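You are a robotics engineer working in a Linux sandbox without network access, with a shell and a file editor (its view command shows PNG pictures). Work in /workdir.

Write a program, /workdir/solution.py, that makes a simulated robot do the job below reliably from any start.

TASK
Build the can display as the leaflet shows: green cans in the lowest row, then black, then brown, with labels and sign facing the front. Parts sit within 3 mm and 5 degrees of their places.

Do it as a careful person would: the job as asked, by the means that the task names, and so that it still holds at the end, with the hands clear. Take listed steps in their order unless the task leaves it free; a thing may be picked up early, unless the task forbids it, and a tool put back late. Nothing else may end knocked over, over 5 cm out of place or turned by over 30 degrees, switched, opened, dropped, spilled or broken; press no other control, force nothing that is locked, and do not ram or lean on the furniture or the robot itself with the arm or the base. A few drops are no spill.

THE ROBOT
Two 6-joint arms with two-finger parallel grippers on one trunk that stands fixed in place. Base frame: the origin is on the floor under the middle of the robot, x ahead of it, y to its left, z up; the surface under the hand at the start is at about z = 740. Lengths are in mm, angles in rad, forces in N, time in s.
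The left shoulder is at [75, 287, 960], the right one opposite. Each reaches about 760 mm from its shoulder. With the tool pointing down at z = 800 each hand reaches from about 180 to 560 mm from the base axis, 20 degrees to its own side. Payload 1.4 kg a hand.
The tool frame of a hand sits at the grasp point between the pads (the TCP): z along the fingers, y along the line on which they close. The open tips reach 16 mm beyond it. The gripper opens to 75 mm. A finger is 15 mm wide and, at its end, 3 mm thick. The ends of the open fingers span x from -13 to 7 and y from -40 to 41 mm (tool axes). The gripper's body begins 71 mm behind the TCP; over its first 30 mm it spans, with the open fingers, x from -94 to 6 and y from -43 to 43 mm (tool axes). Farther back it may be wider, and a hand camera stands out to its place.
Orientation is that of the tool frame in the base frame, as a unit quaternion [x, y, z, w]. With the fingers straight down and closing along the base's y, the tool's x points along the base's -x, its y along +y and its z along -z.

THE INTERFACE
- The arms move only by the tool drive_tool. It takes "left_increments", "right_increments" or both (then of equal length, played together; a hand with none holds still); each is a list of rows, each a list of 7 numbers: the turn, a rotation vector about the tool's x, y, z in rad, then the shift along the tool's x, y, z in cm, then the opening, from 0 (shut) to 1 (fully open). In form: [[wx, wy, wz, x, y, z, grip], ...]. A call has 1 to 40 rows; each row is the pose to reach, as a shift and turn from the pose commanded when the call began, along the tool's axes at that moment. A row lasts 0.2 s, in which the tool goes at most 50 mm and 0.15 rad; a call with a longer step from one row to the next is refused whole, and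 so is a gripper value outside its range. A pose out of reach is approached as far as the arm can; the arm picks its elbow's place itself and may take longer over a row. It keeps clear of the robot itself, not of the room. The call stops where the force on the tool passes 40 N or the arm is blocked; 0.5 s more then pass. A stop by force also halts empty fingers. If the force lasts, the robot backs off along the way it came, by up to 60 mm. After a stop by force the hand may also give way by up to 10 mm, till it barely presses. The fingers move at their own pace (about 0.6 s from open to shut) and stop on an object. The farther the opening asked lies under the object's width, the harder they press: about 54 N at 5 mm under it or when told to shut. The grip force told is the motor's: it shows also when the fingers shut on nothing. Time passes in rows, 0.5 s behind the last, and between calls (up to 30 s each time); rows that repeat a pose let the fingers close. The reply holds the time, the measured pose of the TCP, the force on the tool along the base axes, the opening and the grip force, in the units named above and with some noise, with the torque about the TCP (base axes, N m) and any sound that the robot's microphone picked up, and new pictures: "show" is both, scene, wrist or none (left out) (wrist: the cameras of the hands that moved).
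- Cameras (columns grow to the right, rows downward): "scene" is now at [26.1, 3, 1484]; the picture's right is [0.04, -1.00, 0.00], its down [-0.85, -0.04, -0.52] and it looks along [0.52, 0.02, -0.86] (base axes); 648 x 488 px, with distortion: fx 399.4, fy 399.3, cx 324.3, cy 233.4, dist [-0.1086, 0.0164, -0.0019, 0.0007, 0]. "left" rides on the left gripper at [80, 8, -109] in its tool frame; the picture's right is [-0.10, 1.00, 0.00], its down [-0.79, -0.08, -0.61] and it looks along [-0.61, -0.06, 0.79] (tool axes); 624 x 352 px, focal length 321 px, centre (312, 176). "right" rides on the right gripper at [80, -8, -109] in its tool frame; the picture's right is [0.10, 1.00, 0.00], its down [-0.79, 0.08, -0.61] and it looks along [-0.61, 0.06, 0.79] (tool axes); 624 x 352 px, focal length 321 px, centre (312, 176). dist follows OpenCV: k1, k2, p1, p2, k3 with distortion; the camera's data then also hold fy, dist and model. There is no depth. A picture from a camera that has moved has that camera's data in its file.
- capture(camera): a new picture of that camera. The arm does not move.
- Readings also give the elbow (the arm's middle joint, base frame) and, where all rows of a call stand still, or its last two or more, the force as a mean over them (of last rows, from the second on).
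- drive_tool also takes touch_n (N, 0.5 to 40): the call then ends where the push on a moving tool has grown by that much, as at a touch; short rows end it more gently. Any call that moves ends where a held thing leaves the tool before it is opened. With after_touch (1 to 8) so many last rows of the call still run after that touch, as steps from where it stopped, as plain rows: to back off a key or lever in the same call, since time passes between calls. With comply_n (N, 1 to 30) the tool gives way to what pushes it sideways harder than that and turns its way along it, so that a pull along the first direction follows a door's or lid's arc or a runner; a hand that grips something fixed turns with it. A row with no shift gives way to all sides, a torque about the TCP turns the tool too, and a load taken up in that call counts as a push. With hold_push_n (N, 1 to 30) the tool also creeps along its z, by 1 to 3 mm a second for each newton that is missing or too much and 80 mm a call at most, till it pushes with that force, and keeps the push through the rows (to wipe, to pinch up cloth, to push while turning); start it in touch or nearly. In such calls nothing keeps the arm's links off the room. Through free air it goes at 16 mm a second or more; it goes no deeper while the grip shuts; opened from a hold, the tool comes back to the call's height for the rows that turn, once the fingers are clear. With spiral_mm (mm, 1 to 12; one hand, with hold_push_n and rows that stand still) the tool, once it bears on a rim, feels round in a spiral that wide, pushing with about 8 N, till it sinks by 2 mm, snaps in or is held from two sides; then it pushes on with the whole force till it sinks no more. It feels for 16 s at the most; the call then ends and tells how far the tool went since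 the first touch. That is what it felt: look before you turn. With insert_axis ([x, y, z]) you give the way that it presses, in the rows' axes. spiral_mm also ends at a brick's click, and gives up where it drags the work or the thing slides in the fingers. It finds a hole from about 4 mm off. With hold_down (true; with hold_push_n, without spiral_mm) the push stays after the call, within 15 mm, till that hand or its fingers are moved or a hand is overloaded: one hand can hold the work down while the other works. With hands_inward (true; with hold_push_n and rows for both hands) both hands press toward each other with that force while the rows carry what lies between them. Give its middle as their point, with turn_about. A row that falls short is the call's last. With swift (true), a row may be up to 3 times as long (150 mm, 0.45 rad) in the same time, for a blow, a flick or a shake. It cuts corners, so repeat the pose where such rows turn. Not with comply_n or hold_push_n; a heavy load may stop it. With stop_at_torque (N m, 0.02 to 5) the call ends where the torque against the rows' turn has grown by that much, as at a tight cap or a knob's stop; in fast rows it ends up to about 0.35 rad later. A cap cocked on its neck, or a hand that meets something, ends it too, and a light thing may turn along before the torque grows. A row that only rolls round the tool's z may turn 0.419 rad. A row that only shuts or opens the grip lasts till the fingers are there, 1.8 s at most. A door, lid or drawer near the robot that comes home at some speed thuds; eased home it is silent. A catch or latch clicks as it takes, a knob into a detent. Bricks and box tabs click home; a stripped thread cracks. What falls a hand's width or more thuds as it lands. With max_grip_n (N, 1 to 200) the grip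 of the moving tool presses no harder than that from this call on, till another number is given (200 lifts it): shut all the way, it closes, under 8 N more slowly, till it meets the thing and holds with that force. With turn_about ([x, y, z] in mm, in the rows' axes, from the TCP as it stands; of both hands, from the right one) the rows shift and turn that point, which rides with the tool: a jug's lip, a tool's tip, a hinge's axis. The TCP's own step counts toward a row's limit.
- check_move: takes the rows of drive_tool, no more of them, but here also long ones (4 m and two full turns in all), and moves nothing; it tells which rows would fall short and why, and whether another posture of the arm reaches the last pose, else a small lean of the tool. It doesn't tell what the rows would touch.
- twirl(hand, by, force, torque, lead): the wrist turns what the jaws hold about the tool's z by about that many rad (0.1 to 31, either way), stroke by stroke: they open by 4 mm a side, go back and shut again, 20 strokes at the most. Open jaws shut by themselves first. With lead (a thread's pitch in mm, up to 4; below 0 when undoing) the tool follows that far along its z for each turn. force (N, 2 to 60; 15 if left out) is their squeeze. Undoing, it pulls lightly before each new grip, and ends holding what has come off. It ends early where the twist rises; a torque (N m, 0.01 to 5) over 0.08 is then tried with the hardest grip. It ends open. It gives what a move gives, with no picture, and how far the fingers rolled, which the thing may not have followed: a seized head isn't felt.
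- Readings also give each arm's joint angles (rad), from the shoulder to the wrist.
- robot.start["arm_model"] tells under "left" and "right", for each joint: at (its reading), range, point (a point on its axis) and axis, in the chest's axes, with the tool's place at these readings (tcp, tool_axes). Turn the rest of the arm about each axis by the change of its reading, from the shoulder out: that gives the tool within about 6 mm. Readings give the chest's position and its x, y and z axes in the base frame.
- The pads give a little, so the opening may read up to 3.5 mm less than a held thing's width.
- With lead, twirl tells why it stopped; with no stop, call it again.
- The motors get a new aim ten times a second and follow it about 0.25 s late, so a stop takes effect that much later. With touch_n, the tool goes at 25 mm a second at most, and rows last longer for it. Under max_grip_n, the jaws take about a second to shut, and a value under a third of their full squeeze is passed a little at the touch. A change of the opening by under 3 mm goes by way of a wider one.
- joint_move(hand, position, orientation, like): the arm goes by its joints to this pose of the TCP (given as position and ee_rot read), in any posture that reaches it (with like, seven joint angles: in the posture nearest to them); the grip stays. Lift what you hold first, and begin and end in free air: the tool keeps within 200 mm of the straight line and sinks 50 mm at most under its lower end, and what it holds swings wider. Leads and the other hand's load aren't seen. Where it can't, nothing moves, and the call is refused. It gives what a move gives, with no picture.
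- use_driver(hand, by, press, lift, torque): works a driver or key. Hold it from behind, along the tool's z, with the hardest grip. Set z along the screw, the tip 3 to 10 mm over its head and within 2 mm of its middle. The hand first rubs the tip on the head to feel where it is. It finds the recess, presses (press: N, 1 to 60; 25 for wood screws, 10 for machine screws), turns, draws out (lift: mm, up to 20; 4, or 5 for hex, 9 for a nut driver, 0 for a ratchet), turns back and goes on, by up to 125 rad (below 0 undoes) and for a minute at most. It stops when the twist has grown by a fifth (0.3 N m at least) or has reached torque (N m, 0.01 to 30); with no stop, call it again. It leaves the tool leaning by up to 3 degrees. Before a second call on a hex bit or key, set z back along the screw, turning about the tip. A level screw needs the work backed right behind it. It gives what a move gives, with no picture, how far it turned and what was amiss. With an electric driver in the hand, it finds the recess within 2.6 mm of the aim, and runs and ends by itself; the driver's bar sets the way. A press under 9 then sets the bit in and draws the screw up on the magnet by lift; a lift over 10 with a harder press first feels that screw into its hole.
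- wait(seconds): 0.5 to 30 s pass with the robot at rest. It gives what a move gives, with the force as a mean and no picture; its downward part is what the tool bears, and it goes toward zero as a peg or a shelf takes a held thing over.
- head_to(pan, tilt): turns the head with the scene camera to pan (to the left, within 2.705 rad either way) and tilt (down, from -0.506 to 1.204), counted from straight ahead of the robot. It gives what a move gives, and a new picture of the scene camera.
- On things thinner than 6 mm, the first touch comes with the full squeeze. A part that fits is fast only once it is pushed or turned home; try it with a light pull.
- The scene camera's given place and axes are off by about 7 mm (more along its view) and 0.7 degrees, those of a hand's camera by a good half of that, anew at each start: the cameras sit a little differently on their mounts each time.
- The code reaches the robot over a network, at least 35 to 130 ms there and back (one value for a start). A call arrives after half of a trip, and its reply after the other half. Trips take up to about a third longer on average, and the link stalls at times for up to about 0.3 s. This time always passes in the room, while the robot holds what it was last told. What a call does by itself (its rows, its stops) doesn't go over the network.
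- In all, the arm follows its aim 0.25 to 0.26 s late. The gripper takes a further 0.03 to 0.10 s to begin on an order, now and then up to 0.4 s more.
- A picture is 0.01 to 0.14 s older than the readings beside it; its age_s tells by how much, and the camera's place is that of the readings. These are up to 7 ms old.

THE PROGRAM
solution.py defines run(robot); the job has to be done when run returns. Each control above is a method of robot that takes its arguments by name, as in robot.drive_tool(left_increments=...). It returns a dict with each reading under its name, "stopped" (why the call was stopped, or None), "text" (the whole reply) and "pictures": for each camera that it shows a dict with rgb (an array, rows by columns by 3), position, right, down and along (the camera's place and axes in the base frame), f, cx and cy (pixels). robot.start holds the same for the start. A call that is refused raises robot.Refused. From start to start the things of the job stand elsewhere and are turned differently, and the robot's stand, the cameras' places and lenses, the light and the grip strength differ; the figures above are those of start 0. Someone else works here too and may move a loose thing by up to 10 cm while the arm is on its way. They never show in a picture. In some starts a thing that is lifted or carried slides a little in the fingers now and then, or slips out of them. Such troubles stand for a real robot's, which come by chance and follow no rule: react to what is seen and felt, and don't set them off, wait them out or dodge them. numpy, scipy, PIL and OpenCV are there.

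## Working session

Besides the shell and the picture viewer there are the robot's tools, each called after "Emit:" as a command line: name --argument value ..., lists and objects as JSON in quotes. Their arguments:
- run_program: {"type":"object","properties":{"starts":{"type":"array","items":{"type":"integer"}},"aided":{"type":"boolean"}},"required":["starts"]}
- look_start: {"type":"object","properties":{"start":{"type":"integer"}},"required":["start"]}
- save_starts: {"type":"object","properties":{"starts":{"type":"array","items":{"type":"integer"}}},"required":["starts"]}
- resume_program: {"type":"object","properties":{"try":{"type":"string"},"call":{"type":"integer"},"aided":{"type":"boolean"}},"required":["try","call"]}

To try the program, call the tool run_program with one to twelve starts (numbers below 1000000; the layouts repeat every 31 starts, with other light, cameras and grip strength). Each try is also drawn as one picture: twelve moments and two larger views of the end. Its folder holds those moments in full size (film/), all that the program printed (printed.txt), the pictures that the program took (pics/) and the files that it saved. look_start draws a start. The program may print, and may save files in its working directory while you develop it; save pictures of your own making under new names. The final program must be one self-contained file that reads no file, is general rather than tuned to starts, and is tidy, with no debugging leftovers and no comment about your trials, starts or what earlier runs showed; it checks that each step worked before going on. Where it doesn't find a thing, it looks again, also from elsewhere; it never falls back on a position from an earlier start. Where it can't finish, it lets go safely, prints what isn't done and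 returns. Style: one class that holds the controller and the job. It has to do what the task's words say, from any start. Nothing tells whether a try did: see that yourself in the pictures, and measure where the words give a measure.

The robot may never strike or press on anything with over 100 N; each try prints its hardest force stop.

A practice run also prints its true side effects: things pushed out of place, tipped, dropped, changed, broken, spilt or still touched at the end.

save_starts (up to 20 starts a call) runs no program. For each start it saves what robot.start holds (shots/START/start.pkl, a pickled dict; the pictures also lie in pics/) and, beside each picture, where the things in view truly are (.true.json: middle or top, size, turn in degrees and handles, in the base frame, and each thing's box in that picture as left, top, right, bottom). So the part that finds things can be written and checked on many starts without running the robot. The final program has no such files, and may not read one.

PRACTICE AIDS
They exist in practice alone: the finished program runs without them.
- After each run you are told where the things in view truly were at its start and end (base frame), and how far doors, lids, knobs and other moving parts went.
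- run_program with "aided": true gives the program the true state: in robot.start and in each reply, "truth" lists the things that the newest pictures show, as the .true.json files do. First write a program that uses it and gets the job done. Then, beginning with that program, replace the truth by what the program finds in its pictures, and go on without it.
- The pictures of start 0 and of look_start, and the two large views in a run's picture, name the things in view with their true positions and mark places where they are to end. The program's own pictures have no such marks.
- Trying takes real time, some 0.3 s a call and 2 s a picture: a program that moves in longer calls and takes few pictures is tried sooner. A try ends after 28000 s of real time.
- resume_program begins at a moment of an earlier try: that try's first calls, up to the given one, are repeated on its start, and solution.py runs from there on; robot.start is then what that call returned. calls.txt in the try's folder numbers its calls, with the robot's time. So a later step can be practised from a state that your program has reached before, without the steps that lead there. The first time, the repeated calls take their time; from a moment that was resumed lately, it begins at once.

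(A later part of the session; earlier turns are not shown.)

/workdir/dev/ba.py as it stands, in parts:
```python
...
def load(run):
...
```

```bash
cd /workdir; cat dev/lib0.py; cat dev/vis0.py
```

```text
import cv2, pickle, time
def qread(r,h): return np.array(r[h+'_joint angles'])[[0,1,3,4,5,6]]
def pread(r,h): return np.array(r[h+'_position']),Rot.from_quat(r[h+'_ee_rot']).as_matrix()
class Dev:
    def __init__(s,robot):
        s.r=robot; s.arm={h:Arm(robot.start,h) for h in ('left','right')}
        s.cmd={h:pread(robot.start,h) for h in s.arm}; s.grip={h:1. for h in s.arm}; s.log=[]; s.last=robot.start
        s.log.append(dict(kind='start',r=robot.start))
    def rec(s,kind,h,r,**k):
        s.last=r if 'left_position' in r else s.last; s.log.append(dict(kind=kind,h=h,r=r,last={a:b for a,b in s.last.items() if a!='pictures'},cmd=dict(s.cmd),**k))
        if r.get('stopped'): print('STOP',r['stopped'])
    def jm(s,h,p,R):
        try: r=s.r.joint_move(hand=h,position=list(map(float,p)),orientation=Rot.from_matrix(R).as_quat().tolist())
        except s.r.Refused as e: print('refused',p,e); return False
        s.cmd[h]=(np.array(p,float),R); s.rec('jm',h,r); return True
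    def path(s,h,poses,grip=None,**kw):
        p0,R0=s.cmd[h]
        if grip is not None: s.grip[h]=grip
        rows=[list(Rot.from_matrix(R0.T@R).as_rotvec())+list(R0.T@(p-p0)/10)+[s.grip[h]] for p,R in poses]
        r=s.r.drive_tool(**{h+'_increments':[[float(x) for x in row] for row in rows]},**kw)
        s.cmd[h]=poses[-1]; s.rec('drive',h,r); return r
    def lin(s,h,p,R,grip=None,step=30,hold=0,**kw):
        p0,R0=s.cmd[h]; p=np.array(p,float); w=Rot.from_matrix(R0.T@R).as_rotvec()
        n=int(max(1,np.ceil(np.linalg.norm(p-p0)/step),np.ceil(np.linalg.norm(w)/.12)))
        return s.path(h,[(p0+(p-p0)*t,R0@rv(w*t)) for t in list(np.arange(1,n+1)/n)+[1]*hold],grip,**kw)
    def cap(s,c):
        r=s.r.capture(camera=c); s.rec('cap',c,r); return r
    def save(s): pickle.dump(s.log,open('log.pkl','wb'))
D=np.radians
import sys; sys.path.insert(0,'src')
from geo import *
# edges: arrays of rows [p(3), d(3), n1(3), n2(3), polarity]
def edge(a,b,n1,n2,dark=0,step=4.,margin=1.2):
    a,b=np.array(a,float),np.array(b,float); L=norm(b-a); n=max(1,int(round(L/step)))
    t=(np.arange(n)+.5)/n
    return np.c_[a+np.outer(t,b-a),np.tile(np.r_[(b-a)/L,n1,n2,dark],(n,1))]
def prism(outline,lo,hi,frame=np.eye(3),hole=False,step=4.):
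    out=[];n=len(outline); P=np.array(outline,float)
    N=[unit(np.cross(np.r_[P[(i+1)%n]-P[i],0],EZ))*(-1 if hole else 1) for i in range(n)]
    for i in range(n):
        a,b=P[i],P[(i+1)%n]
        out.append(edge([*a,hi],[*b,hi],EZ,N[i],1 if hole else 0,step))
        if hole: continue
        out.append(edge([*a,lo],[*b,lo],-EZ,N[i],0,step))
        out.append(edge([*a,lo],[*a,hi],N[i-1],N[i],0,step))
    E=np.vstack(out)
    for k in range(0,12,3): E[:,k:k+3]=E[:,k:k+3]@frame.T
    return E
def ring(x,y,z,r,n,dark=1):
    a=np.arange(n)*2*np.pi/n; c,s,o=np.cos(a),np.sin(a),np.zeros(n)
    return np.c_[x+r*c,y+r*s,o+z,-s,c,o,o,o,o+1,-c,-s,o,o+dark]
def rect(x0,x1,y0,y1): return [(x0,y0),(x1,y0),(x1,y1),(x0,y1)]
UP=np.array([[1,0,0],[0,0,-1],[0,1,0.]])
DIM=dict(sx=115,sw=10,s0=-105.5,s1=105.5, x1=-43,x2=19,x3=81,z1=28,z2=58,z3=88,p1=-75,p2=-13,p3=49,pr=3.8,ph=16.3,nx=93,nw=6.5,nd=15,hx=115,hr=4.1,wx=75,wr=27.3,w2=40,gx=115,gw=11,gd=8,lx=90,l0=5,l1=20,px=104.5,pz0=9.5,pz1=53.5,bt=25,sl=105,st=4.5,shl=128,shw=30)
def models(D):
    d=Record(**D); M={}
    E=[prism(rect(-135,135,-120,120),0,d.bt)]+[prism(rect(s*d.sx-d.sw/2,s*d.sx+d.sw/2,d.s0,d.s1),0,d.bt,hole=True) for s in (-1,1)]
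    M['base']=Record(edges=np.vstack(E),boxes=np.array([[[-135,-120,0],[135,120,25]]]),pegs=[])
    o=[(-d.sl,0),(d.sl,0),(d.sl,175),(d.nx+d.nw/2,175),(d.nx+d.nw/2,175-d.nd),(d.nx-d.nw/2,175-d.nd),(d.nx-d.nw/2,175),(d.x3,175),(d.x3,d.z3),(d.x2,d.z3),(d.x2,d.z2),(d.x1,d.z2),(d.x1,d.z1),(-d.sl,d.z1)]
    M['side']=Record(edges=prism(o,-d.st,d.st,UP,step=3),boxes=np.array([[[x,-4.5,0],[105,4.5,z]] for x,z in((-105,d.z1),(d.x1,d.z2),(d.x2,d.z3),(d.x3,175-d.nd))]),pegs=[(d.p1,0,d.z1,d.ph,d.pr),(d.p2,0,d.z2,d.ph,d.pr),(d.p3,0,d.z3,d.ph,d.pr)])
    for k,w in (('shelf3',(-d.wx,0,d.wx)),('shelf2',(-d.w2,d.w2))):
        E=[prism(rect(-d.shl,d.shl,-d.shw,d.shw),0,12)]+[ring(x,0,12,d.wr,36) for x in w]+[ring(x,0,12,d.hr,12) for x in (-d.hx,d.hx)]
        M[k]=Record(edges=np.vstack(E),boxes=np.array([[[-128,-30,0],[128,30,12]]]),pegs=[])
    o=[(-128,0),(-d.gx-d.gw/2,0),(-d.gx-d.gw/2,d.gd),(-d.gx+d.gw/2,d.gd),(-d.gx+d.gw/2,0),(d.gx-d.gw/2,0),(d.gx-d.gw/2,d.gd),(d.gx+d.gw/2,d.gd),(d.gx+d.gw/2,0),(128,0),(128,60),(-128,60)]
    pr=prism(rect(-d.px,d.px,d.pz0,d.pz1),2.5,2.5,UP,hole=True); pr[:,9:12]*=-1e-3
    M['sign']=Record(edges=np.vstack([prism(o,-2.5,2.5,UP,step=3),pr]),boxes=np.array([[[-128,-2.5,d.gd],[128,2.5,60]]]),pegs=[])
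    M['rest']=Record(edges=np.zeros((0,13)),boxes=np.array([[[-60,-90,0],[60,90,21]]]),pegs=[])
    return M
def mkview(p,name):
    v=Record(name=name,T=pose(p['position'],Rotation.from_matrix(np.c_[p['right'],p['down'],p['along']]).as_matrix()),f=np.array([p['f'],p.get('fy',p['f'])]),c=np.array([p['cx'],p['cy']]),dist=p.get('dist'),rgb=p['rgb'])
    v.img=p['rgb'].astype(np.float32); v.mask=np.ones(v.img.shape[:2],bool); v.T0=v.T.copy()
    return v
PIX=-.5
def project(v,X):
    x=X[:,:2]/np.maximum(X[:,2:],1)
    if v.dist is not None:
        k1,k2,p1,p2,k3=v.dist; r=np.minimum((x*x).sum(1),2); a,b=x.T
        x=x*(1+r*(k1+r*(k2+r*k3)))[:,None]+np.c_[2*p1*a*b+p2*(r+2*a*a),p1*(r+2*b*b)+2*p2*a*b]
    return x*v.f+v.c+PIX
def blocked(eye,X,boxes,shrink=.5):
    d=eye-X; d[np.abs(d)<1e-9]=1e-9
    a=(boxes[:,0]+shrink-X[:,None])/d[:,None]; b=(boxes[:,1]-shrink-X[:,None])/d[:,None]
    n=np.minimum(a,b).max(2); f=np.maximum(a,b).min(2)
    return ((n<f)&(f>0)&(n<1)).any(1)
def alledges(m,eye):
    E=[m.edges]
    for x,y,z,h,r in m.pegs:
        t=unit(np.r_[eye[:2]-[x,y],0]); s=np.cross(EZ,t)
        for k in (-1,1): E.append(edge([x,y,z+2]+k*r*s,[x,y,z+h-r]+k*r*s,t,-t+k*s*.01,0,3))
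        c=np.array([x,y,z+h-r]); u=unit(np.cross(eye-c,s))
        for a in (-.6,0,.6):
            n=u*np.cos(a)+s*np.sin(a); E.append(np.r_[c+r*n,s*np.cos(a)-u*np.sin(a),t,-t,0][None])
    return np.vstack(E)
def visible(v,m,T,others):
    eye=apply(inverse(T),v.T[:3,3]); E=alledges(m,eye); ray=unit(eye-E[:,:3])
    f1,f2=(E[:,6:9]*ray).sum(1),(E[:,9:12]*ray).sum(1)
    ok=np.maximum(f1,f2)>.05
    W=apply(T,E[:,:3]); X=apply(inverse(v.T),W); u=project(v,X); h,w=v.mask.shape
    ok&=(X[:,2]>30)&(u[:,0]>4)&(u[:,0]<w-5)&(u[:,1]>4)&(u[:,1]<h-5)
    i=np.where(ok)[0]; i=i[v.mask[u[i,1].astype(int),u[i,0].astype(int)]]
    for m2,T2 in others:
        I=inverse(T2); i=i[~blocked(apply(I,v.T[:3,3]),apply(I,W[i]),m2.boxes,.5 if m2 is m and T2 is T else -1)]
    t=project(v,apply(inverse(v.T)@T,E[i,:3]+E[i,3:6]))-u[i]; good=norm(t)>.3*v.f[0]/X[i,2]
    i=i[good]; t=unit(t[good])
    return i,u[i],np.c_[-t[:,1],t[:,0]],E
def profiles(v,u,n,L):
    s=np.arange(-L,L+.1,.5); t=np.c_[n[:,1],-n[:,0]]; acc=0
    for k in (-1.5,0,1.5):
        g=(u+k*t)[:,None]+s[None,:,None]*n[:,None]
        acc=acc+cv2.remap(v.img,g.astype(np.float32),None,cv2.INTER_CUBIC,borderMode=cv2.BORDER_REPLICATE)/3
    return s,acc
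def search(v,u,n,L,thr=5):
    s,p=profiles(v,u,n,L+1.5); g=norm(p[:,2:]-p[:,:-2])/1.7; s=s[1:-1]
    c=g[:,1:-1]; pk=(c>=g[:,:-2])&(c>g[:,2:])&(c>thr)
    sc=np.where(pk,np.minimum(c,25)*np.exp(-.5*(s[1:-1]/(.6*L))**2),0); k=sc.argmax(1); r=np.arange(len(k))
    a,b,e=g[r,k],g[r,k+1],g[r,k+2]
    d=s[k+1]+.25*(a-e)/np.minimum(a-2*b+e,-1e-6)
    return d,sc[r,k]>0,b
def edgemaps(v,sig):
    im=cv2.GaussianBlur(np.log(v.img+20),(0,0),.8); gx=cv2.Sobel(im,-1,1,0)/8; gy=cv2.Sobel(im,-1,0,1)/8; o=[]
    for k in range(8):
        a=k*np.pi/8; g=norm(gx*np.cos(a)+gy*np.sin(a))-norm(gy*np.cos(a)-gx*np.sin(a))
        g=np.clip(g/.05,0,1).astype(np.float32)*v.mask; o.append(cv2.GaussianBlur(g,(0,0),sig)-cv2.GaussianBlur(g,(0,0),sig*3))
    return np.array(o)
def coarse(v,objs,R=40,rolls=np.arange(-8,9,1.)*RAD):
    maps=np.pad(edgemaps(v,2),((0,0),(R+60,R+60),(R+60,R+60))); U=[];N=[]
    for m,T in objs:
        i,u,n,E=visible(v,m,T,objs); U.append(u);N.append(n)
    U=np.vstack(U);N=np.vstack(N); X=np.c_[(U-v.c-PIX)/v.f,np.ones(len(U))]
    k=np.round(np.arctan2(N[:,1],N[:,0])/np.pi*8).astype(int)%8
    st=max(1,len(U)//300); X=X[::st];k=k[::st]; best=(-1e9,None)
    g=np.arange(-R,R+1,2.5)/v.f[0]
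    W=np.array([[a,b,c] for a in g for b in g for c in rolls]); Rs=Rotation.from_rotvec(W).as_matrix().astype(np.float32)
    Y=X.astype(np.float32)@Rs; u=np.clip((Y[...,:2]/Y[...,2:]*v.f+v.c+R+60).astype(int),0,[maps.shape[2]-1,maps.shape[1]-1])
    sc=maps[k,u[...,1],u[...,0]].mean(1); v.T=v.T@pose(rotation=Rs[sc.argmax()].astype(float)); return sc.max()
def draw(v,objs,s=2):
    im=cv2.resize(v.rgb[:,:,::-1],None,fx=s,fy=s,interpolation=cv2.INTER_CUBIC)
    for m,T in objs:
        i,u,n,E=visible(v,m,T,objs)
        for p in u: cv2.circle(im,tuple(np.round(((p+.5)*s-.5)*16).astype(int)),12,(255,0,255),-1,cv2.LINE_AA,4)
    return im[::-1,::-1].copy() if v.name!='scene' else im
```

View /workdir/start0/pics/000_scene.png

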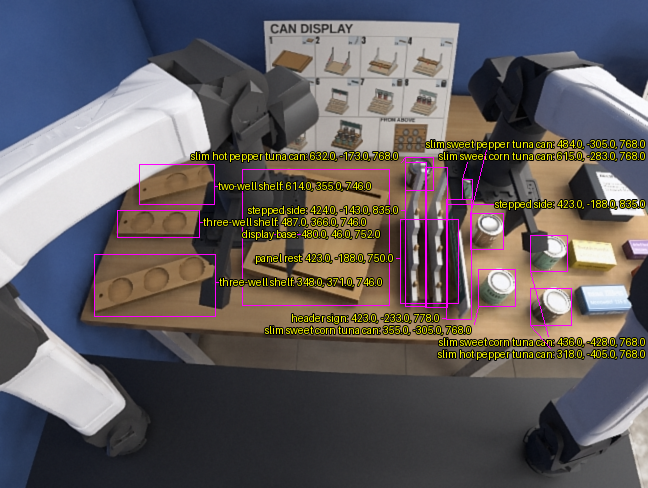

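```bash
cd /workdir; cat dev/a6.py; echo ------; cat dev/fing3.py; echo -----; cat dev/t3.py; cat dev/show.py; cat dev/dump.py
```

```text
from ba2 import *
def jac(a,v):
    T0=FK(a,v.q)@v.mount; J=[]
    for j in range(6):
        q=v.q.copy(); q[j]+=1e-4; J.append(offset(T0,FK(a,q)@v.mount)/1e-4)
    return np.array(J).T
F={'off':(lambda v:np.ones(6),.1),'tau':(lambda v:v.tau,np.array([.005]*3+[.03]*3)),'fr':(lambda v:np.tanh((v.q-v.qc)/.01),.02),
 'gain':(lambda v:v.q,.05),'s1':(lambda v:np.sin(v.q),.05),'c1':(lambda v:np.cos(v.q),.05),'s2':(lambda v:np.sin(2*v.q),.02),'c2':(lambda v:np.cos(2*v.q),.02),
 's4':(lambda v:np.sin(4*v.q),.02),'c4':(lambda v:np.cos(4*v.q),.02),'lag':(lambda v:v.q-v.qc,.5)}
for run in ('007_start15','007_start46'):
    L=pickle.load(open(f'runs/{run}/log.pkl','rb')); V,O,D=pickle.load(open(f'dev/ba_{run}.pkl','rb')); A=prep(V,L)
    for h in A:
        G=[v for v in V if v.name==h and np.median(np.abs(v.res))<.3 and len(v.res)>400]; a=A[h]
        for keys,extra in ((['off','tau'],''),(['off','tau','fr'],''),(['off','tau','fr'],'B'),(['off','tau','fr','gain'],''),(['off','tau','fr','s1','c1'],''),(['off','tau','fr','s1','c1'],'B'),(['off','fr'],'B'),(['off','tau','lag'],'B'),(['off','tau','fr','lag'],'B')):
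            sig=np.concatenate([[4]*3+[.007]*3,([20]*3+[.03]*3) if extra else [1e-6]*6]+[np.ones(6)*F[k][1] for k in keys])
            def pr(v,x):
                dq=sum(F[k][0](v)*x[12+6*i:18+6*i] for i,k in enumerate(keys)); B=shift(*a.pt[0])
                return B@nudge(x[6:12])@inverse(B)@v.Tt@inverse(FK(a,v.q))@FK(a,v.q+dq)@v.mount@nudge(x[:6])
            s=least_squares(lambda x:np.concatenate([offset(v.T,pr(v,x*sig))/[.7,.7,.7,.003,.003,.003] for v in G]+[x]),np.zeros(len(sig)),max_nfev=8); x=s.x*sig
            E=np.array([offset(v.T,pr(v,x)) for v in G])*[1,1,1,57.3,57.3,57.3]
            print(run,h,keys,extra,np.sqrt((E**2).mean(0)))
            if extra and keys in (['off','tau','fr'],['off','tau','fr','lag']): print('      mount',x[:6]*[1,1,1,57,57,57],'base',x[6:12]*[1,1,1,57,57,57],*[(k,np.round(x[12+6*i:18+6*i]*1000)) for i,k in enumerate(keys)])
------
from ba2 import *
from scipy.sparse import lil_matrix
VV=pickle.load(open('dev/fv.pkl','rb'))
for s in range(31):
    r=pickle.load(open(f'shots/{s}/start.pkl','rb'))
    for h in ('left','right'):
        v=mkview(r['pictures'][h],h); Tt=pose(r[h+'_position'],Rotation.from_quat(r[h+'_ee_rot']).as_matrix()); v.M0=inverse(Tt)@v.T0; v.w=r[h+'_grip_width']; VV[s,h]=[v]
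keys=list(VV); K=len(keys)
for vs in VV.values():
    for v in vs: v.img=np.sqrt(v.rgb.astype(np.float32)+10)*25
P=np.array([[9,0,15.5],[-5.5,0,15.5],[-43,1.5,-30],[9,2.2,15.5],[10.7,6.2,-14],[11.2,21,-50]],float)
ED=[(0,1),(1,2),(3,4),(4,5),(0,3)]; NN=(4,20,12,20,1)
def pts(P,w,s):
    Q=(P+[0,w/2,0])*[1,s,1]; o=[];d=[]
    for (a,b),n in zip(ED,NN):
        t=(np.arange(n)+1)/(n+1); o.append(Q[a]+np.outer(t,Q[b]-Q[a])); d.append(np.tile(unit(Q[b]-Q[a]),(n,1)))
    return np.vstack(o),np.vstack(d)
X=np.zeros((K,6))
G=np.array([[a,b,c] for a in np.arange(-9,9.1,.5) for b in np.arange(-9,9.1,.5) for c in np.arange(-9,9.1,1)])
for k,key in enumerate(keys):
    v=VV[key][0]; maps=edgemaps(Record(img=v.rgb.astype(np.float32),mask=v.mask),1.5)
    Q=[pts(P,75,s) for s in (1,-1)]; q=np.vstack([a for a,b in Q]); dq=np.vstack([b for a,b in Q])
    I=inverse(v.M0); Y=apply(I,q); t=project(v,apply(I,q+dq))-project(v,Y); kk=np.round(np.arctan2(t[:,0],-t[:,1])/np.pi*8).astype(int)%8
    u=np.clip(np.round(project(v,(Y[None]-G[:,None]).reshape(-1,3))).astype(int),0,[623,351]).reshape(len(G),-1,2)
    X[k,:3]=G[maps[kk,u[...,1],u[...,0]].mean(1).argmax()]
SX=np.array([2.5,2.5,2.5,.005,.005,.005])
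for Lr in (5,4,3,3,2,2,2,2,2,2):
    n=6*K+18; H=np.zeros((n,n)); b=np.zeros(n); R=[]
    for k,key in enumerate(keys):
        for v in VV[key]:
            for s in (1,-1):
                q,dq=pts(P,v.w,s); T=v.M0@nudge(X[k]); I=inverse(T); u=project(v,apply(I,q)); t=unit(project(v,apply(I,q+dq))-u); nn=np.c_[-t[:,1],t[:,0]]
                d,ok,st=search(v,u,nn,Lr,8); ok&=u[:,1]<258
                if v.w<20: ok[:24]=False
                J=[((project(v,apply(inverse(v.M0@nudge(X[k]+e*1e-5)),q))-u)*nn).sum(1)/1e-5 for e in np.eye(6)]+[((project(v,apply(I,pts(P+e.reshape(-1,3)*1e-4,v.w,s)[0]))-u)*nn).sum(1)/1e-4 for e in np.eye(18)]
                J=np.array(J).T[ok]; d=d[ok]; w=1/(1+(d/(.15*Lr+.2))**2)/.6**2; idx=list(range(6*k,6*k+6))+list(range(6*K,n))
                H[np.ix_(idx,idx)]+=J.T@(J*w[:,None]); b[idx]+=J.T@(w*d); R.append(d)
        sl=slice(6*k,6*k+6); H[sl,sl]+=np.diag(1/SX**2); b[sl]-=X[k]/SX**2
    W=np.ones((6,3))*.3; W[[0,1,2,3,5],2]=1e6; H[6*K:,6*K:]+=np.diag(W.ravel())
    x=np.linalg.solve(H,b); X+=x[:6*K].reshape(-1,6); P+=x[6*K:].reshape(-1,3); print(np.median(np.abs(np.concatenate(R))))
print(P); Y=X*[1,1,1,57,57,57]; print(Y[:4]); print(Y[4::2].mean(0),Y[5::2].mean(0),Y.std(0),np.abs(Y).max(0))
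print(np.sqrt(np.diag(np.linalg.inv(H[24:30,24:30])))*[1,1,1,57,57,57])
-----
def run(robot):
    d=Dev(robot); h='left'; R=Rz(-.3)@Ry(-.3)@DOWN
    d.lin(h,*d.cmd[h],grip=0,hold=3)
    d.jm(h,[270,-20,860],R)
    d.lin(h,[270,-20,765],R,step=10); 
    for x in range(290,460,20):
        r=d.lin(h,[x,-20+(x-270)*.4,762],R,step=8); print(x,r['left_position'],r['left_contact_force'],r['truth'][0])
    d.lin(h,[380,30,900],R); d.jm(h,[300,400,1000],DOWN); d.cap('scene')
    d.save()
import sys,cv2,numpy as np
# usage: show.py out cols scale rot files...
out,cols,sc,rot=sys.argv[1],int(sys.argv[2]),float(sys.argv[3]),int(sys.argv[4])
ims=[]
for f in sys.argv[5:]:
    im=cv2.imread(f)
    if rot and im.shape[0]==352: im=im[::-1,::-1].copy()
    im=cv2.resize(im,None,fx=sc,fy=sc,interpolation=cv2.INTER_CUBIC if sc>1 else cv2.INTER_AREA)
    cv2.putText(im,f.split('/')[-1][:-4],(5,18),0,.6,(0,255,255),2)
    ims.append(im)
H=max(i.shape[0] for i in ims);W=max(i.shape[1] for i in ims)
ims=[cv2.copyMakeBorder(i,0,H-i.shape[0],0,W-i.shape[1],0) for i in ims]
while len(ims)%cols: ims.append(ims[0]*0)
cv2.imwrite(out,np.vstack([np.hstack(ims[i:i+cols]) for i in range(0,len(ims),cols)]))
import sys,pickle,cv2,os
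run=sys.argv[1]; L=pickle.load(open(f'runs/{run}/log.pkl','rb')); os.makedirs('dev/im',exist_ok=True)
os.system('rm -f dev/im/*')
o=[]
for i,e in enumerate(L):
    for c,p in e['r'].get('pictures',{}).items():
        cv2.imwrite(f'dev/im/{i:03d}_{c}.png',p['rgb'][:,:,::-1]); o.append(f'{i}{c[0]}')
print(' '.join(o))
```

```bash
cd /workdir; ls shots/0 shots/0/pics; cat shots/0/pics/000_scene.true.json | head -c 2500; ls runs/007_start15 runs/007_start15/pics | head -40; ls pics dev/im | head -30
```

```text
shots/0:
pics
start.pkl

shots/0/pics:
000_left.json
000_left.png
000_left.true.json
000_right.json
000_right.png
000_right.true.json
000_scene.json
000_scene.png
000_scene.true.json
{"time_s": 0.0, "things": [{"name": "display base", "centre": [480.0, 46.0, 752.0], "size": [270.0, 240.0, 25.0], "yaw": 166.0, "tilt": 0, "foot_top_z": [740.0, 765.0], "box": [242, 169, 389, 305]}, {"name": "stepped side", "centre": [424.0, -143.0, 835.0], "size": [210.0, 9.0, 175.0], "yaw": -1.0, "tilt": 0, "foot_top_z": [748.0, 923.0], "box": [405, 162, 426, 306]}, {"name": "stepped side", "centre": [423.0, -188.0, 835.0], "size": [210.0, 9.0, 175.0], "yaw": -1.0, "tilt": 0, "foot_top_z": [748.0, 923.0], "box": [425, 167, 447, 307]}, {"name": "three-well shelf", "centre": [348.0, 371.0, 746.0], "size": [256.0, 60.0, 12.0], "yaw": -68.0, "tilt": 0, "foot_top_z": [740.0, 752.0], "box": [94, 254, 215, 316]}, {"name": "slim sweet corn tuna can", "centre": [355.0, -305.0, 768.0], "size": [53.0, 53.0, 56.0], "yaw": -125.0, "tilt": 0, "foot_top_z": [740.0, 796.0], "box": [478, 269, 515, 306]}, {"name": "slim sweet corn tuna can", "centre": [436.0, -428.0, 768.0], "size": [53.0, 53.0, 56.0], "yaw": -74.0, "tilt": 0, "foot_top_z": [740.0, 796.0], "box": [530, 235, 567, 271]}, {"name": "slim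 sweet corn tuna can", "centre": [615.0, -283.0, 768.0], "size": [53.0, 53.0, 56.0], "yaw": -31.0, "tilt": 0, "foot_top_z": [740.0, 796.0], "box": [462, 179, 472, 199]}, {"name": "three-well shelf", "centre": [487.0, 366.0, 746.0], "size": [256.0, 60.0, 12.0], "yaw": -88.0, "tilt": 0, "foot_top_z": [740.0, 752.0], "box": [117, 210, 199, 237]}, {"name": "slim hot pepper tuna can", "centre": [318.0, -405.0, 768.0], "size": [53.0, 53.0, 56.0], "yaw": -74.0, "tilt": 0, "foot_top_z": [740.0, 796.0], "box": [530, 288, 571, 325]}, {"name": "slim hot pepper tuna can", "centre": [632.0, -173.0, 768.0], "size": [53.0, 53.0, 56.0], "yaw": -38.0, "tilt": 0, "foot_top_z": [740.0, 796.0], "box": [405, 157, 433, 190]}, {"name": "slim hot pepper tuna can", "centre": [684.0, -373.0, 768.0], "size": [53.0, 53.0, 56.0], "yaw": 31.0, "tilt": 0, "foot_top_z": [740.0, 796.0]}, {"name": "two-well shelf", "centre": [614.0, 355.0, 746.0], "size": [256.0, 60.0, 12.0], "yaw": -70.0, "tilt": 0, "foot_top_z": [740.0, 752.0], "box": [139, 164, 214, 204]}, {"name": "slim sweet pepper tuna can", "centre": [484.0, -305.0, 768.0], "size": [53.0, 53.0, 56.0], "yaw": -61.0, "tilt": 0, "foot_top_z": [740.0, 796.0], "box": [470, 213, 503, 249]}, {"name": "slim sweet pepper tuna can", "centre": [553.0, -405.0, 768.0], "size": [53.0, 53.0, 56.0], "yaw": -110.0, "tilt": 0, "foot_top_z": [740.0, 796.0]}, {"name": "hearuns/007_start15:
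calls.txt
film
film.png
log.pkl
pics
printed.txt
solution.py

runs/007_start15/pics:
000_left.json
000_left.png
000_right.json
000_right.png
000_scene.json
000_scene.png
001_scene.json
001_scene.png
003_left.json
003_left.png
005_left.json
005_left.png
007_left.json
007_left.png
010_left.json
010_left.png
012_left.json
012_left.png
014_left.json
014_left.png
017_left.json
017_left.png
019_left.json
019_left.png
021_left.json
021_left.png
024_left.json
024_left.png
026_left.json
026_left.png
dev/im:
000_left.png
000_right.png
000_scene.png
001_scene.png
003_left.png
005_left.png
007_left.png
009_left.png
011_left.png
013_left.png
015_left.png
017_left.png
019_left.png
021_left.png
023_left.png
025_left.png
027_left.png
029_left.png
031_left.png
033_left.png
035_left.png
037_left.png
039_left.png
041_left.png
043_left.png
045_left.png
047_left.png
049_left.png
051_left.png
```

```bash
cd /workdir; python dev/dump.py 007_start15; ls runs/007_start15/film; python dev/show.py dev/a.png 3 1 1 dev/im/001_scene.png dev/im/005_left.png dev/im/021_left.png dev/im/041_left.png $(ls dev/im/*right.png | sed -n '4p;12p;20p;26p;30p'); cat dev/ba2.py; cat dev/t2.py
```

```text
0s 0r 0l 1s 3l 5l 7l 9l 11l 13l 15l 17l 19l 21l 23l 25l 27l 29l 31l 33l 35l 37l 39l 41l 43l 45l 47l 49l 51l 53l 55l 57l 60l 62l 64l 66l 68l 70l 73r 75r 77r 79r 83r 87r 91r 95r 99r 103r 107r 111r 115r 119r 123r 127r 131r 135r 139r 143r 147r 151r 155r 159r 163r 167r 171r 175r 178r 180r 182r 184r 186r 188s
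00_0s.png
01_13s.png
02_32s.png
03_43s.png
04_62s.png
05_81s.png
06_100s.png
07_120s.png
08_144s.png
09_160s.png
10_189s.png
11_202s.png
import sys,pickle; sys.path.insert(0,'dev')
from ba import *
from kin import Arm
from scipy.optimize import least_squares
def FK(A,q):
    p,R=A.fk(q); return pose(p,R)
def prep(V,L):
    A={h:Arm(L[0]['r'],h) for h in ('left','right')}
    for v in V:
        if v.name=='scene': continue
        a=A[v.name]; r=v.r; v.q=np.array(r[v.name+'_joint angles'])[[0,1,3,4,5,6]]
        v.Tt=pose(r[v.name+'_position'],Rotation.from_quat(r[v.name+'_ee_rot']).as_matrix()); v.mount=inverse(v.Tt)@v.T0
        p,R,P,Ax=a.fk(v.q,True)
        ms=[(1,(P[1]+P[2])/2,1.4),(2,(P[2]+P[3])/2,1.0),(3,P[4],.45),(4,P[5],.4),(5,p+R@[-40,0,-90],.65)]
        v.tau=np.array([sum(Ax[j]@np.cross((c-P[j])/1000,[0,0,-9.81*m]) for k,c,m in ms if k>=j) for j in range(6)])
        v.qc=a.ik(*v.cmd[v.name],v.q)[0]
    return A
def pred(a,v,x,mode):
    dq=x[:6]+x[12:18]*v.tau
    if mode>0: dq=dq+x[18:24]*np.tanh(v.tau/.05)
    if mode>1: dq=dq+x[24:30]*np.tanh((v.q-v.qc)/.005)
    return v.Tt@inverse(FK(a,v.q))@FK(a,v.q+dq)@v.mount@nudge(x[6:12])
SIG=np.r_[[.05]*6,[4]*3,[.007]*3,[.005]*3,[.03]*3,[.02]*12]
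def fit(A,V,h,mode,thr):
    G=[v for v in V if v.name==h and np.median(np.abs(v.res))<thr and len(v.res)>400]
    def f(x): return np.concatenate([offset(v.T,pred(A[h],v,x,mode))/[1.5,1.5,1.5,.005,.005,.005] for v in G]+[x/SIG])
    s=least_squares(f,np.zeros(30),loss='soft_l1',x_scale=SIG); return s.x,G
if __name__=='__main__':
    run=sys.argv[1]; L=pickle.load(open(f'runs/{run}/log.pkl','rb')); V,O,D=pickle.load(open(f'dev/ba_{run}.pkl','rb')); A=prep(V,L)
    if len(sys.argv)>2: D.update(eval(sys.argv[2]))
    for it in range(2):
        M=models(D)
        for h in A:
            x,G=fit(A,V,h,0,.5)
            for v in V:
                if v.name==h and v not in [] and not any(v is g for g in G): v.T=pred(A[h],v,x,0); coarse(v,[(M[k],T) for k,T in O],15,np.arange(-2,2.1,1)*RAD)
        solve(V,O,D,[10,8,6,5,4],[],False)
        solve(V,O,D,[4,3,3,2.5,2],[k for k in D if k not in ('lx','l0','l1')],True)
        print({k:round(float(x),2) for k,x in D.items()})
    pickle.dump((V,O,D),open(f'dev/ba_{run}.pkl','wb')); M=models(D)
    print([(v.i,np.median(np.abs(v.res)).round(2).item()) for v in V])
    for k,T in O: print(k,T[:3,3],yaw_of(T)/RAD,tilt_of(T)/RAD)
    ims=[draw(v,[(M[k],T) for k,T in O],1.5) for v in V if v.i in (11,60,62,66,83,182)]
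    cv2.imwrite('dev/a.png',np.vstack([np.hstack(ims[i:i+2]) for i in (0,2,4)]))
def look(eye,tgt,hand,roll=0):
    # tool pose with the hand camera at eye looking at tgt
    s=1 if hand=='left' else -1
    Rc=np.array([[-.10*s,1,0],[-.79,-.08*s,-.61],[-.61,-.06*s,.79]]).T; Rc=Rot.from_matrix(Rc).as_matrix()
    a=np.array(tgt,float)-eye; a/=np.linalg.norm(a); r=np.cross([0,0,1],a); r/=np.linalg.norm(r); dn=np.cross(a,r)
    W=np.c_[r,dn,a]@Rz(roll); R=W@Rc.T
    return np.array(eye)-R@np.array([80,8*s,-109]),R
def run(robot):
    d=Dev(robot); rng=np.random.default_rng(1)
    d.cap('scene')
    for h,s in (('left',1),('right',-1)):
        A=d.arm[h]
        d.jm(h,[300,300*s,1020],DOWN); d.cap(h)
        for g in (.7,.35,0):
            d.lin(h,*d.cmd[h],grip=g,hold=4); d.cap(h)
        n=0
        while n<24:
            p=np.array([rng.uniform(220,480),rng.uniform(-40,250) if s>0 else rng.uniform(-200,100),rng.uniform(830,1020)])
            if p[1]<-30 and p[2]<985: continue
            R=Rz(rng.uniform(-1.5,1.5))@Ry(rng.uniform(-.6,.25))@Rx(rng.uniform(-.3,.3))@DOWN
            q,e=A.ik(p,R,qread(d.last,h))
            if e>1 or (np.minimum(q-A.rng[:,0],A.rng[:,1]-q)<.1).any(): continue
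            c=p+R@[80,8*s,-109]; a=R@[-.61,-.06*s,.79]; t=c+a*(765-c[2])/a[2]
            if a[2]>-.4 or np.linalg.norm(t[:2]-[426,42])>70: continue
            if c[1]<-70 and c[2]<990: continue
            p0,R0=d.cmd[h]
            if s<0: d.lin(h,[p0[0],p0[1],max(p0[2],1000)],R0); d.lin(h,[p[0],p[1],max(p[2],1000)],R)
            d.lin(h,p,R); d.cap(h); n+=1
        p0,R0=d.cmd[h]; d.lin(h,[p0[0],p0[1],max(p0[2],1000)],R0)
        if h=='left':
            for eye,t in (([440,90,880],[460,-140,830]),([400,60,950],[470,-140,850]),([470,70,990],[500,-140,880]),([350,90,870],[400,-140,790]),([250,330,930],[352,355,750]),([380,330,930],[487,343,750]),([500,320,930],[634,321,750]),([280,350,1000],[420,343,750])):
                if d.jm(h,*look(eye,t,h)): d.cap(h)
        else:
            for eye,t in (([200,-250,1100],[450,-185,830]),([250,-400,1050],[450,-230,800]),([420,-440,1020],[467,-230,800]),([280,-305,950],[400,-305,770]),([280,-420,950],[400,-380,770])):
                if d.jm(h,*look(eye,t,h)): d.cap(h)
        d.jm(h,[250,450*s,1020],DOWN)
    d.cap('scene')
    d.save()
```

View /workdir/dev/a.png

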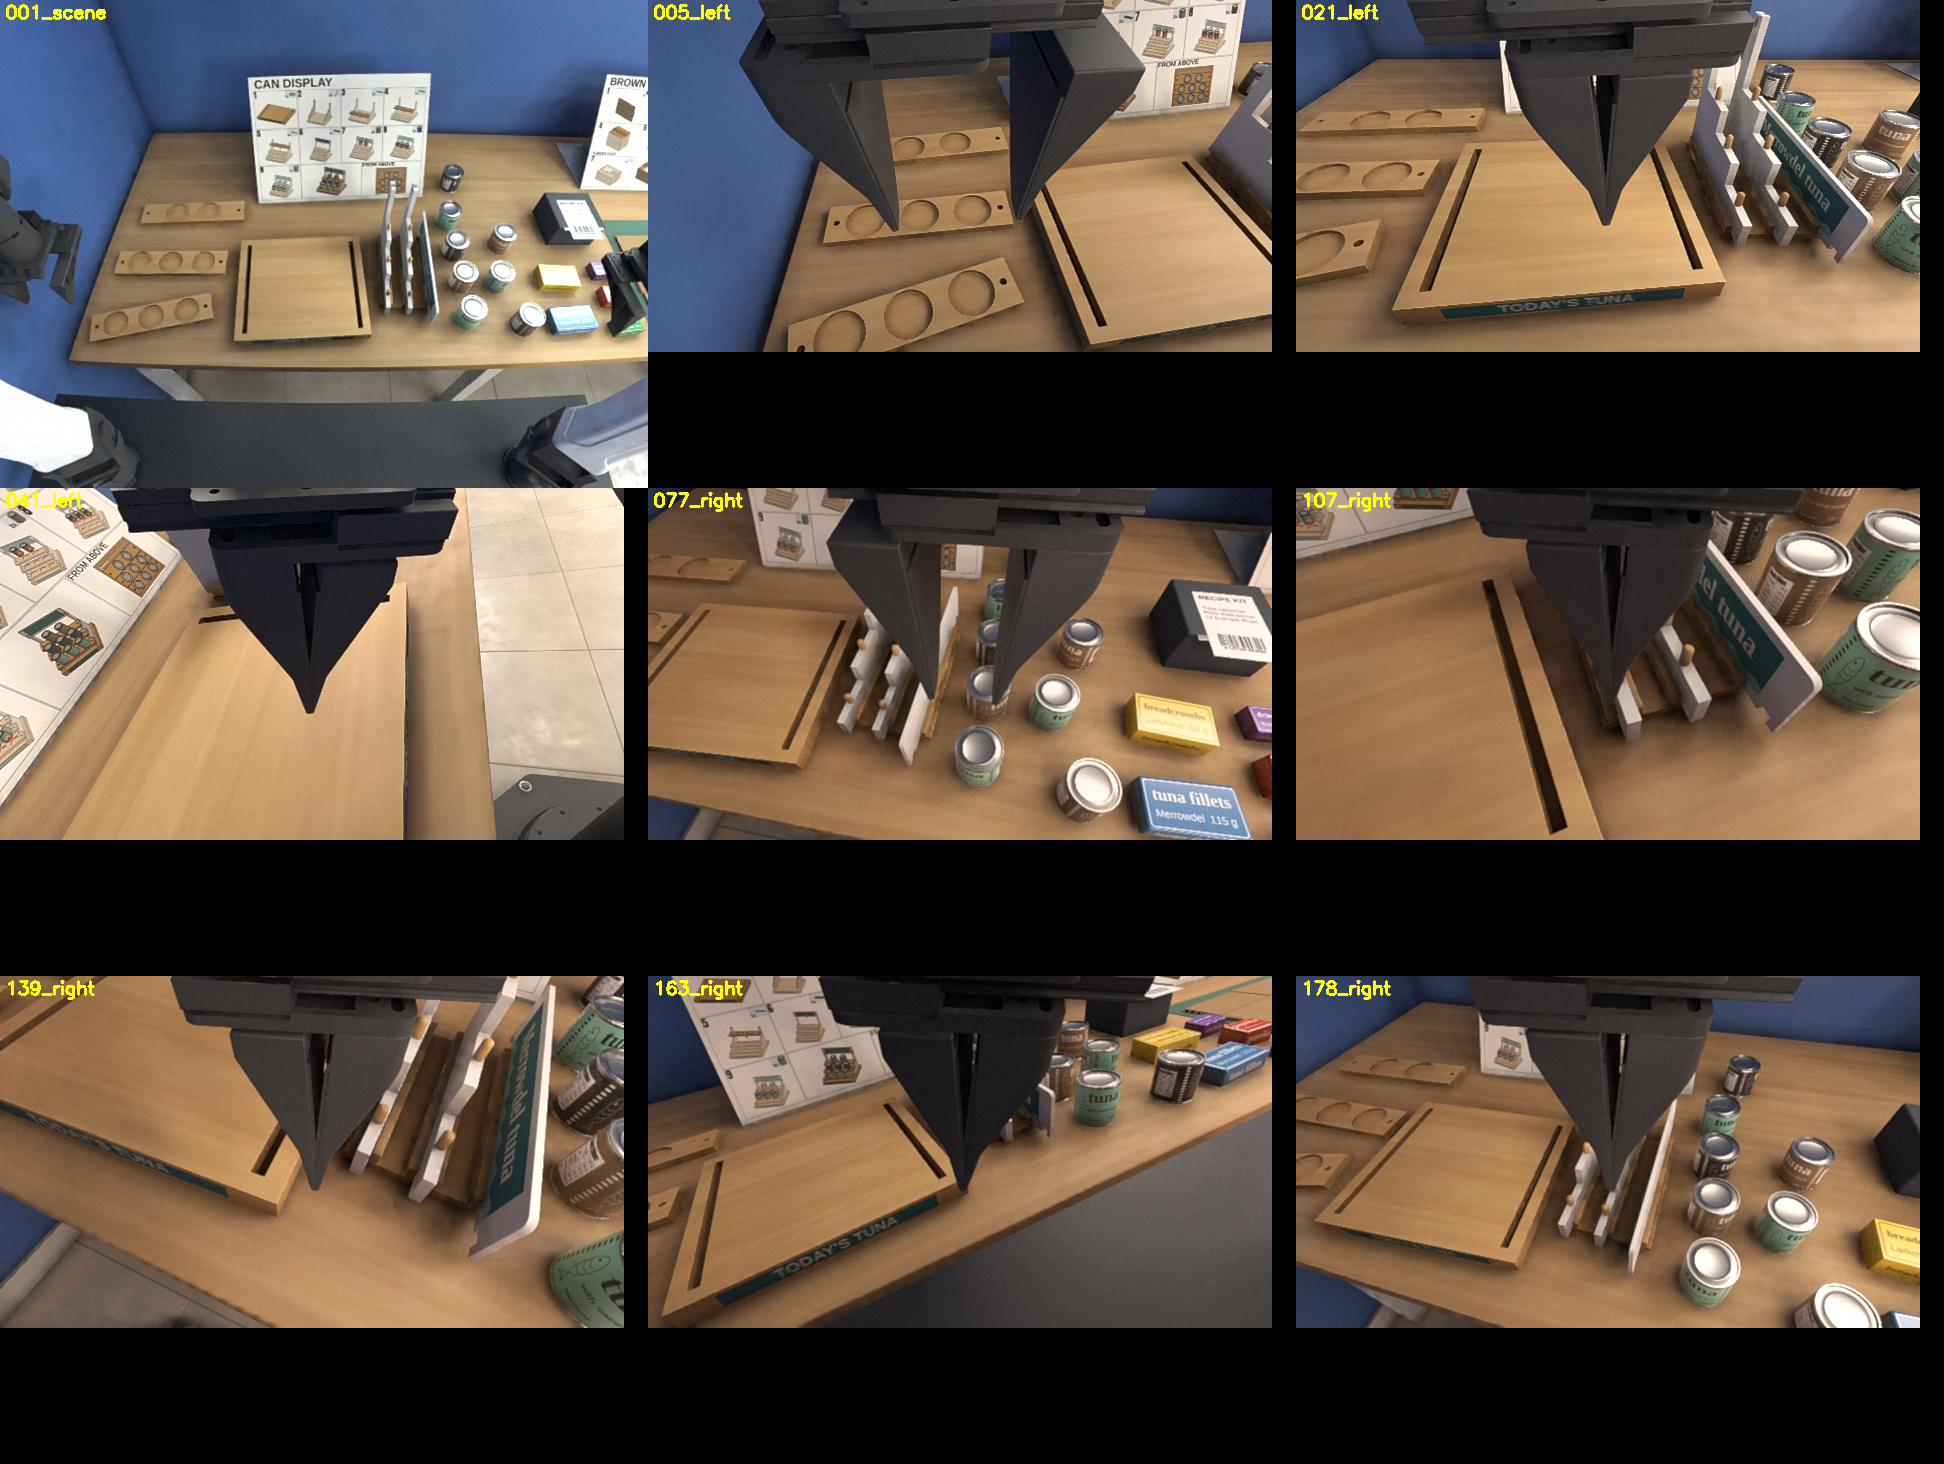

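```bash
cd /workdir; cat > dev/maps.py <<'E'
import json,glob,cv2,numpy as np,collections,pickle
names=collections.Counter(); ims=[]; ALL={}
for s in range(31):
    T={}
    for f in glob.glob(f'shots/{s}/pics/*.true.json'):
        for t in json.load(open(f))['things']: T[t['name'],tuple(t['centre'])]=t
    ALL[s]=list(T.values())
    im=np.full((300,470,3),255,np.uint8); P=lambda x,y:(int((600-y)*.36),int((900-x)*.36))
    for t in T.values():
        names[t['name']]+=1; c=t['centre']; a=np.radians(t['yaw']); R=np.array([[np.cos(a),-np.sin(a)],[np.sin(a),np.cos(a)]]); h=np.array(t['size'][:2])/2
        col=(0,0,0) if any(k in t['name'] for k in('shelf','side','sign','base','rest')) else (0,0,255)
        if 'slim' in t['name']:
            col=(0,160,0) if 'corn' in t['name'] else (0,0,0) if 'hot' in t['name'] else (0,90,170)
            cv2.circle(im,P(*c[:2]),9,col,1); cv2.line(im,P(*c[:2]),P(*(c[:2]+R@[0,-36])),col,1); continue
        q=[P(*(c[:2]+R@(h*k))) for k in((-1,-1),(1,-1),(1,1),(-1,1))]; cv2.polylines(im,[np.array(q)],True,col,1)
        if 'base' in t['name']: cv2.line(im,q[0],q[1],(0,180,0),3)
    for y in(300,-300): cv2.circle(im,P(60,y),int(510*.36),(255,200,200),1)
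    cv2.putText(im,str(s),(5,20),0,.7,(0,0,0),2); cv2.rectangle(im,(0,0),(469,299),(128,128,128)); ims.append(im)
ims.append(ims[0]*0)
cv2.imwrite('dev/a.png',np.vstack([np.hstack(ims[i:i+4]) for i in range(0,16,4)]));cv2.imwrite('dev/b.png',np.vstack([np.hstack(ims[i:i+4]) for i in range(16,32,4)]))
print(names); pickle.dump(ALL,open('dev/layouts.pkl','wb'))
E
python dev/maps.py
```

```text
Counter({'slim sweet corn tuna can': 93, 'slim hot pepper tuna can': 93, 'stepped side': 62, 'three-well shelf': 62, 'slim sweet pepper tuna can': 62, 'display base': 31, 'two-well shelf': 31, 'header sign': 31, 'tuna fillet tin': 21, 'panel rest': 10})
```

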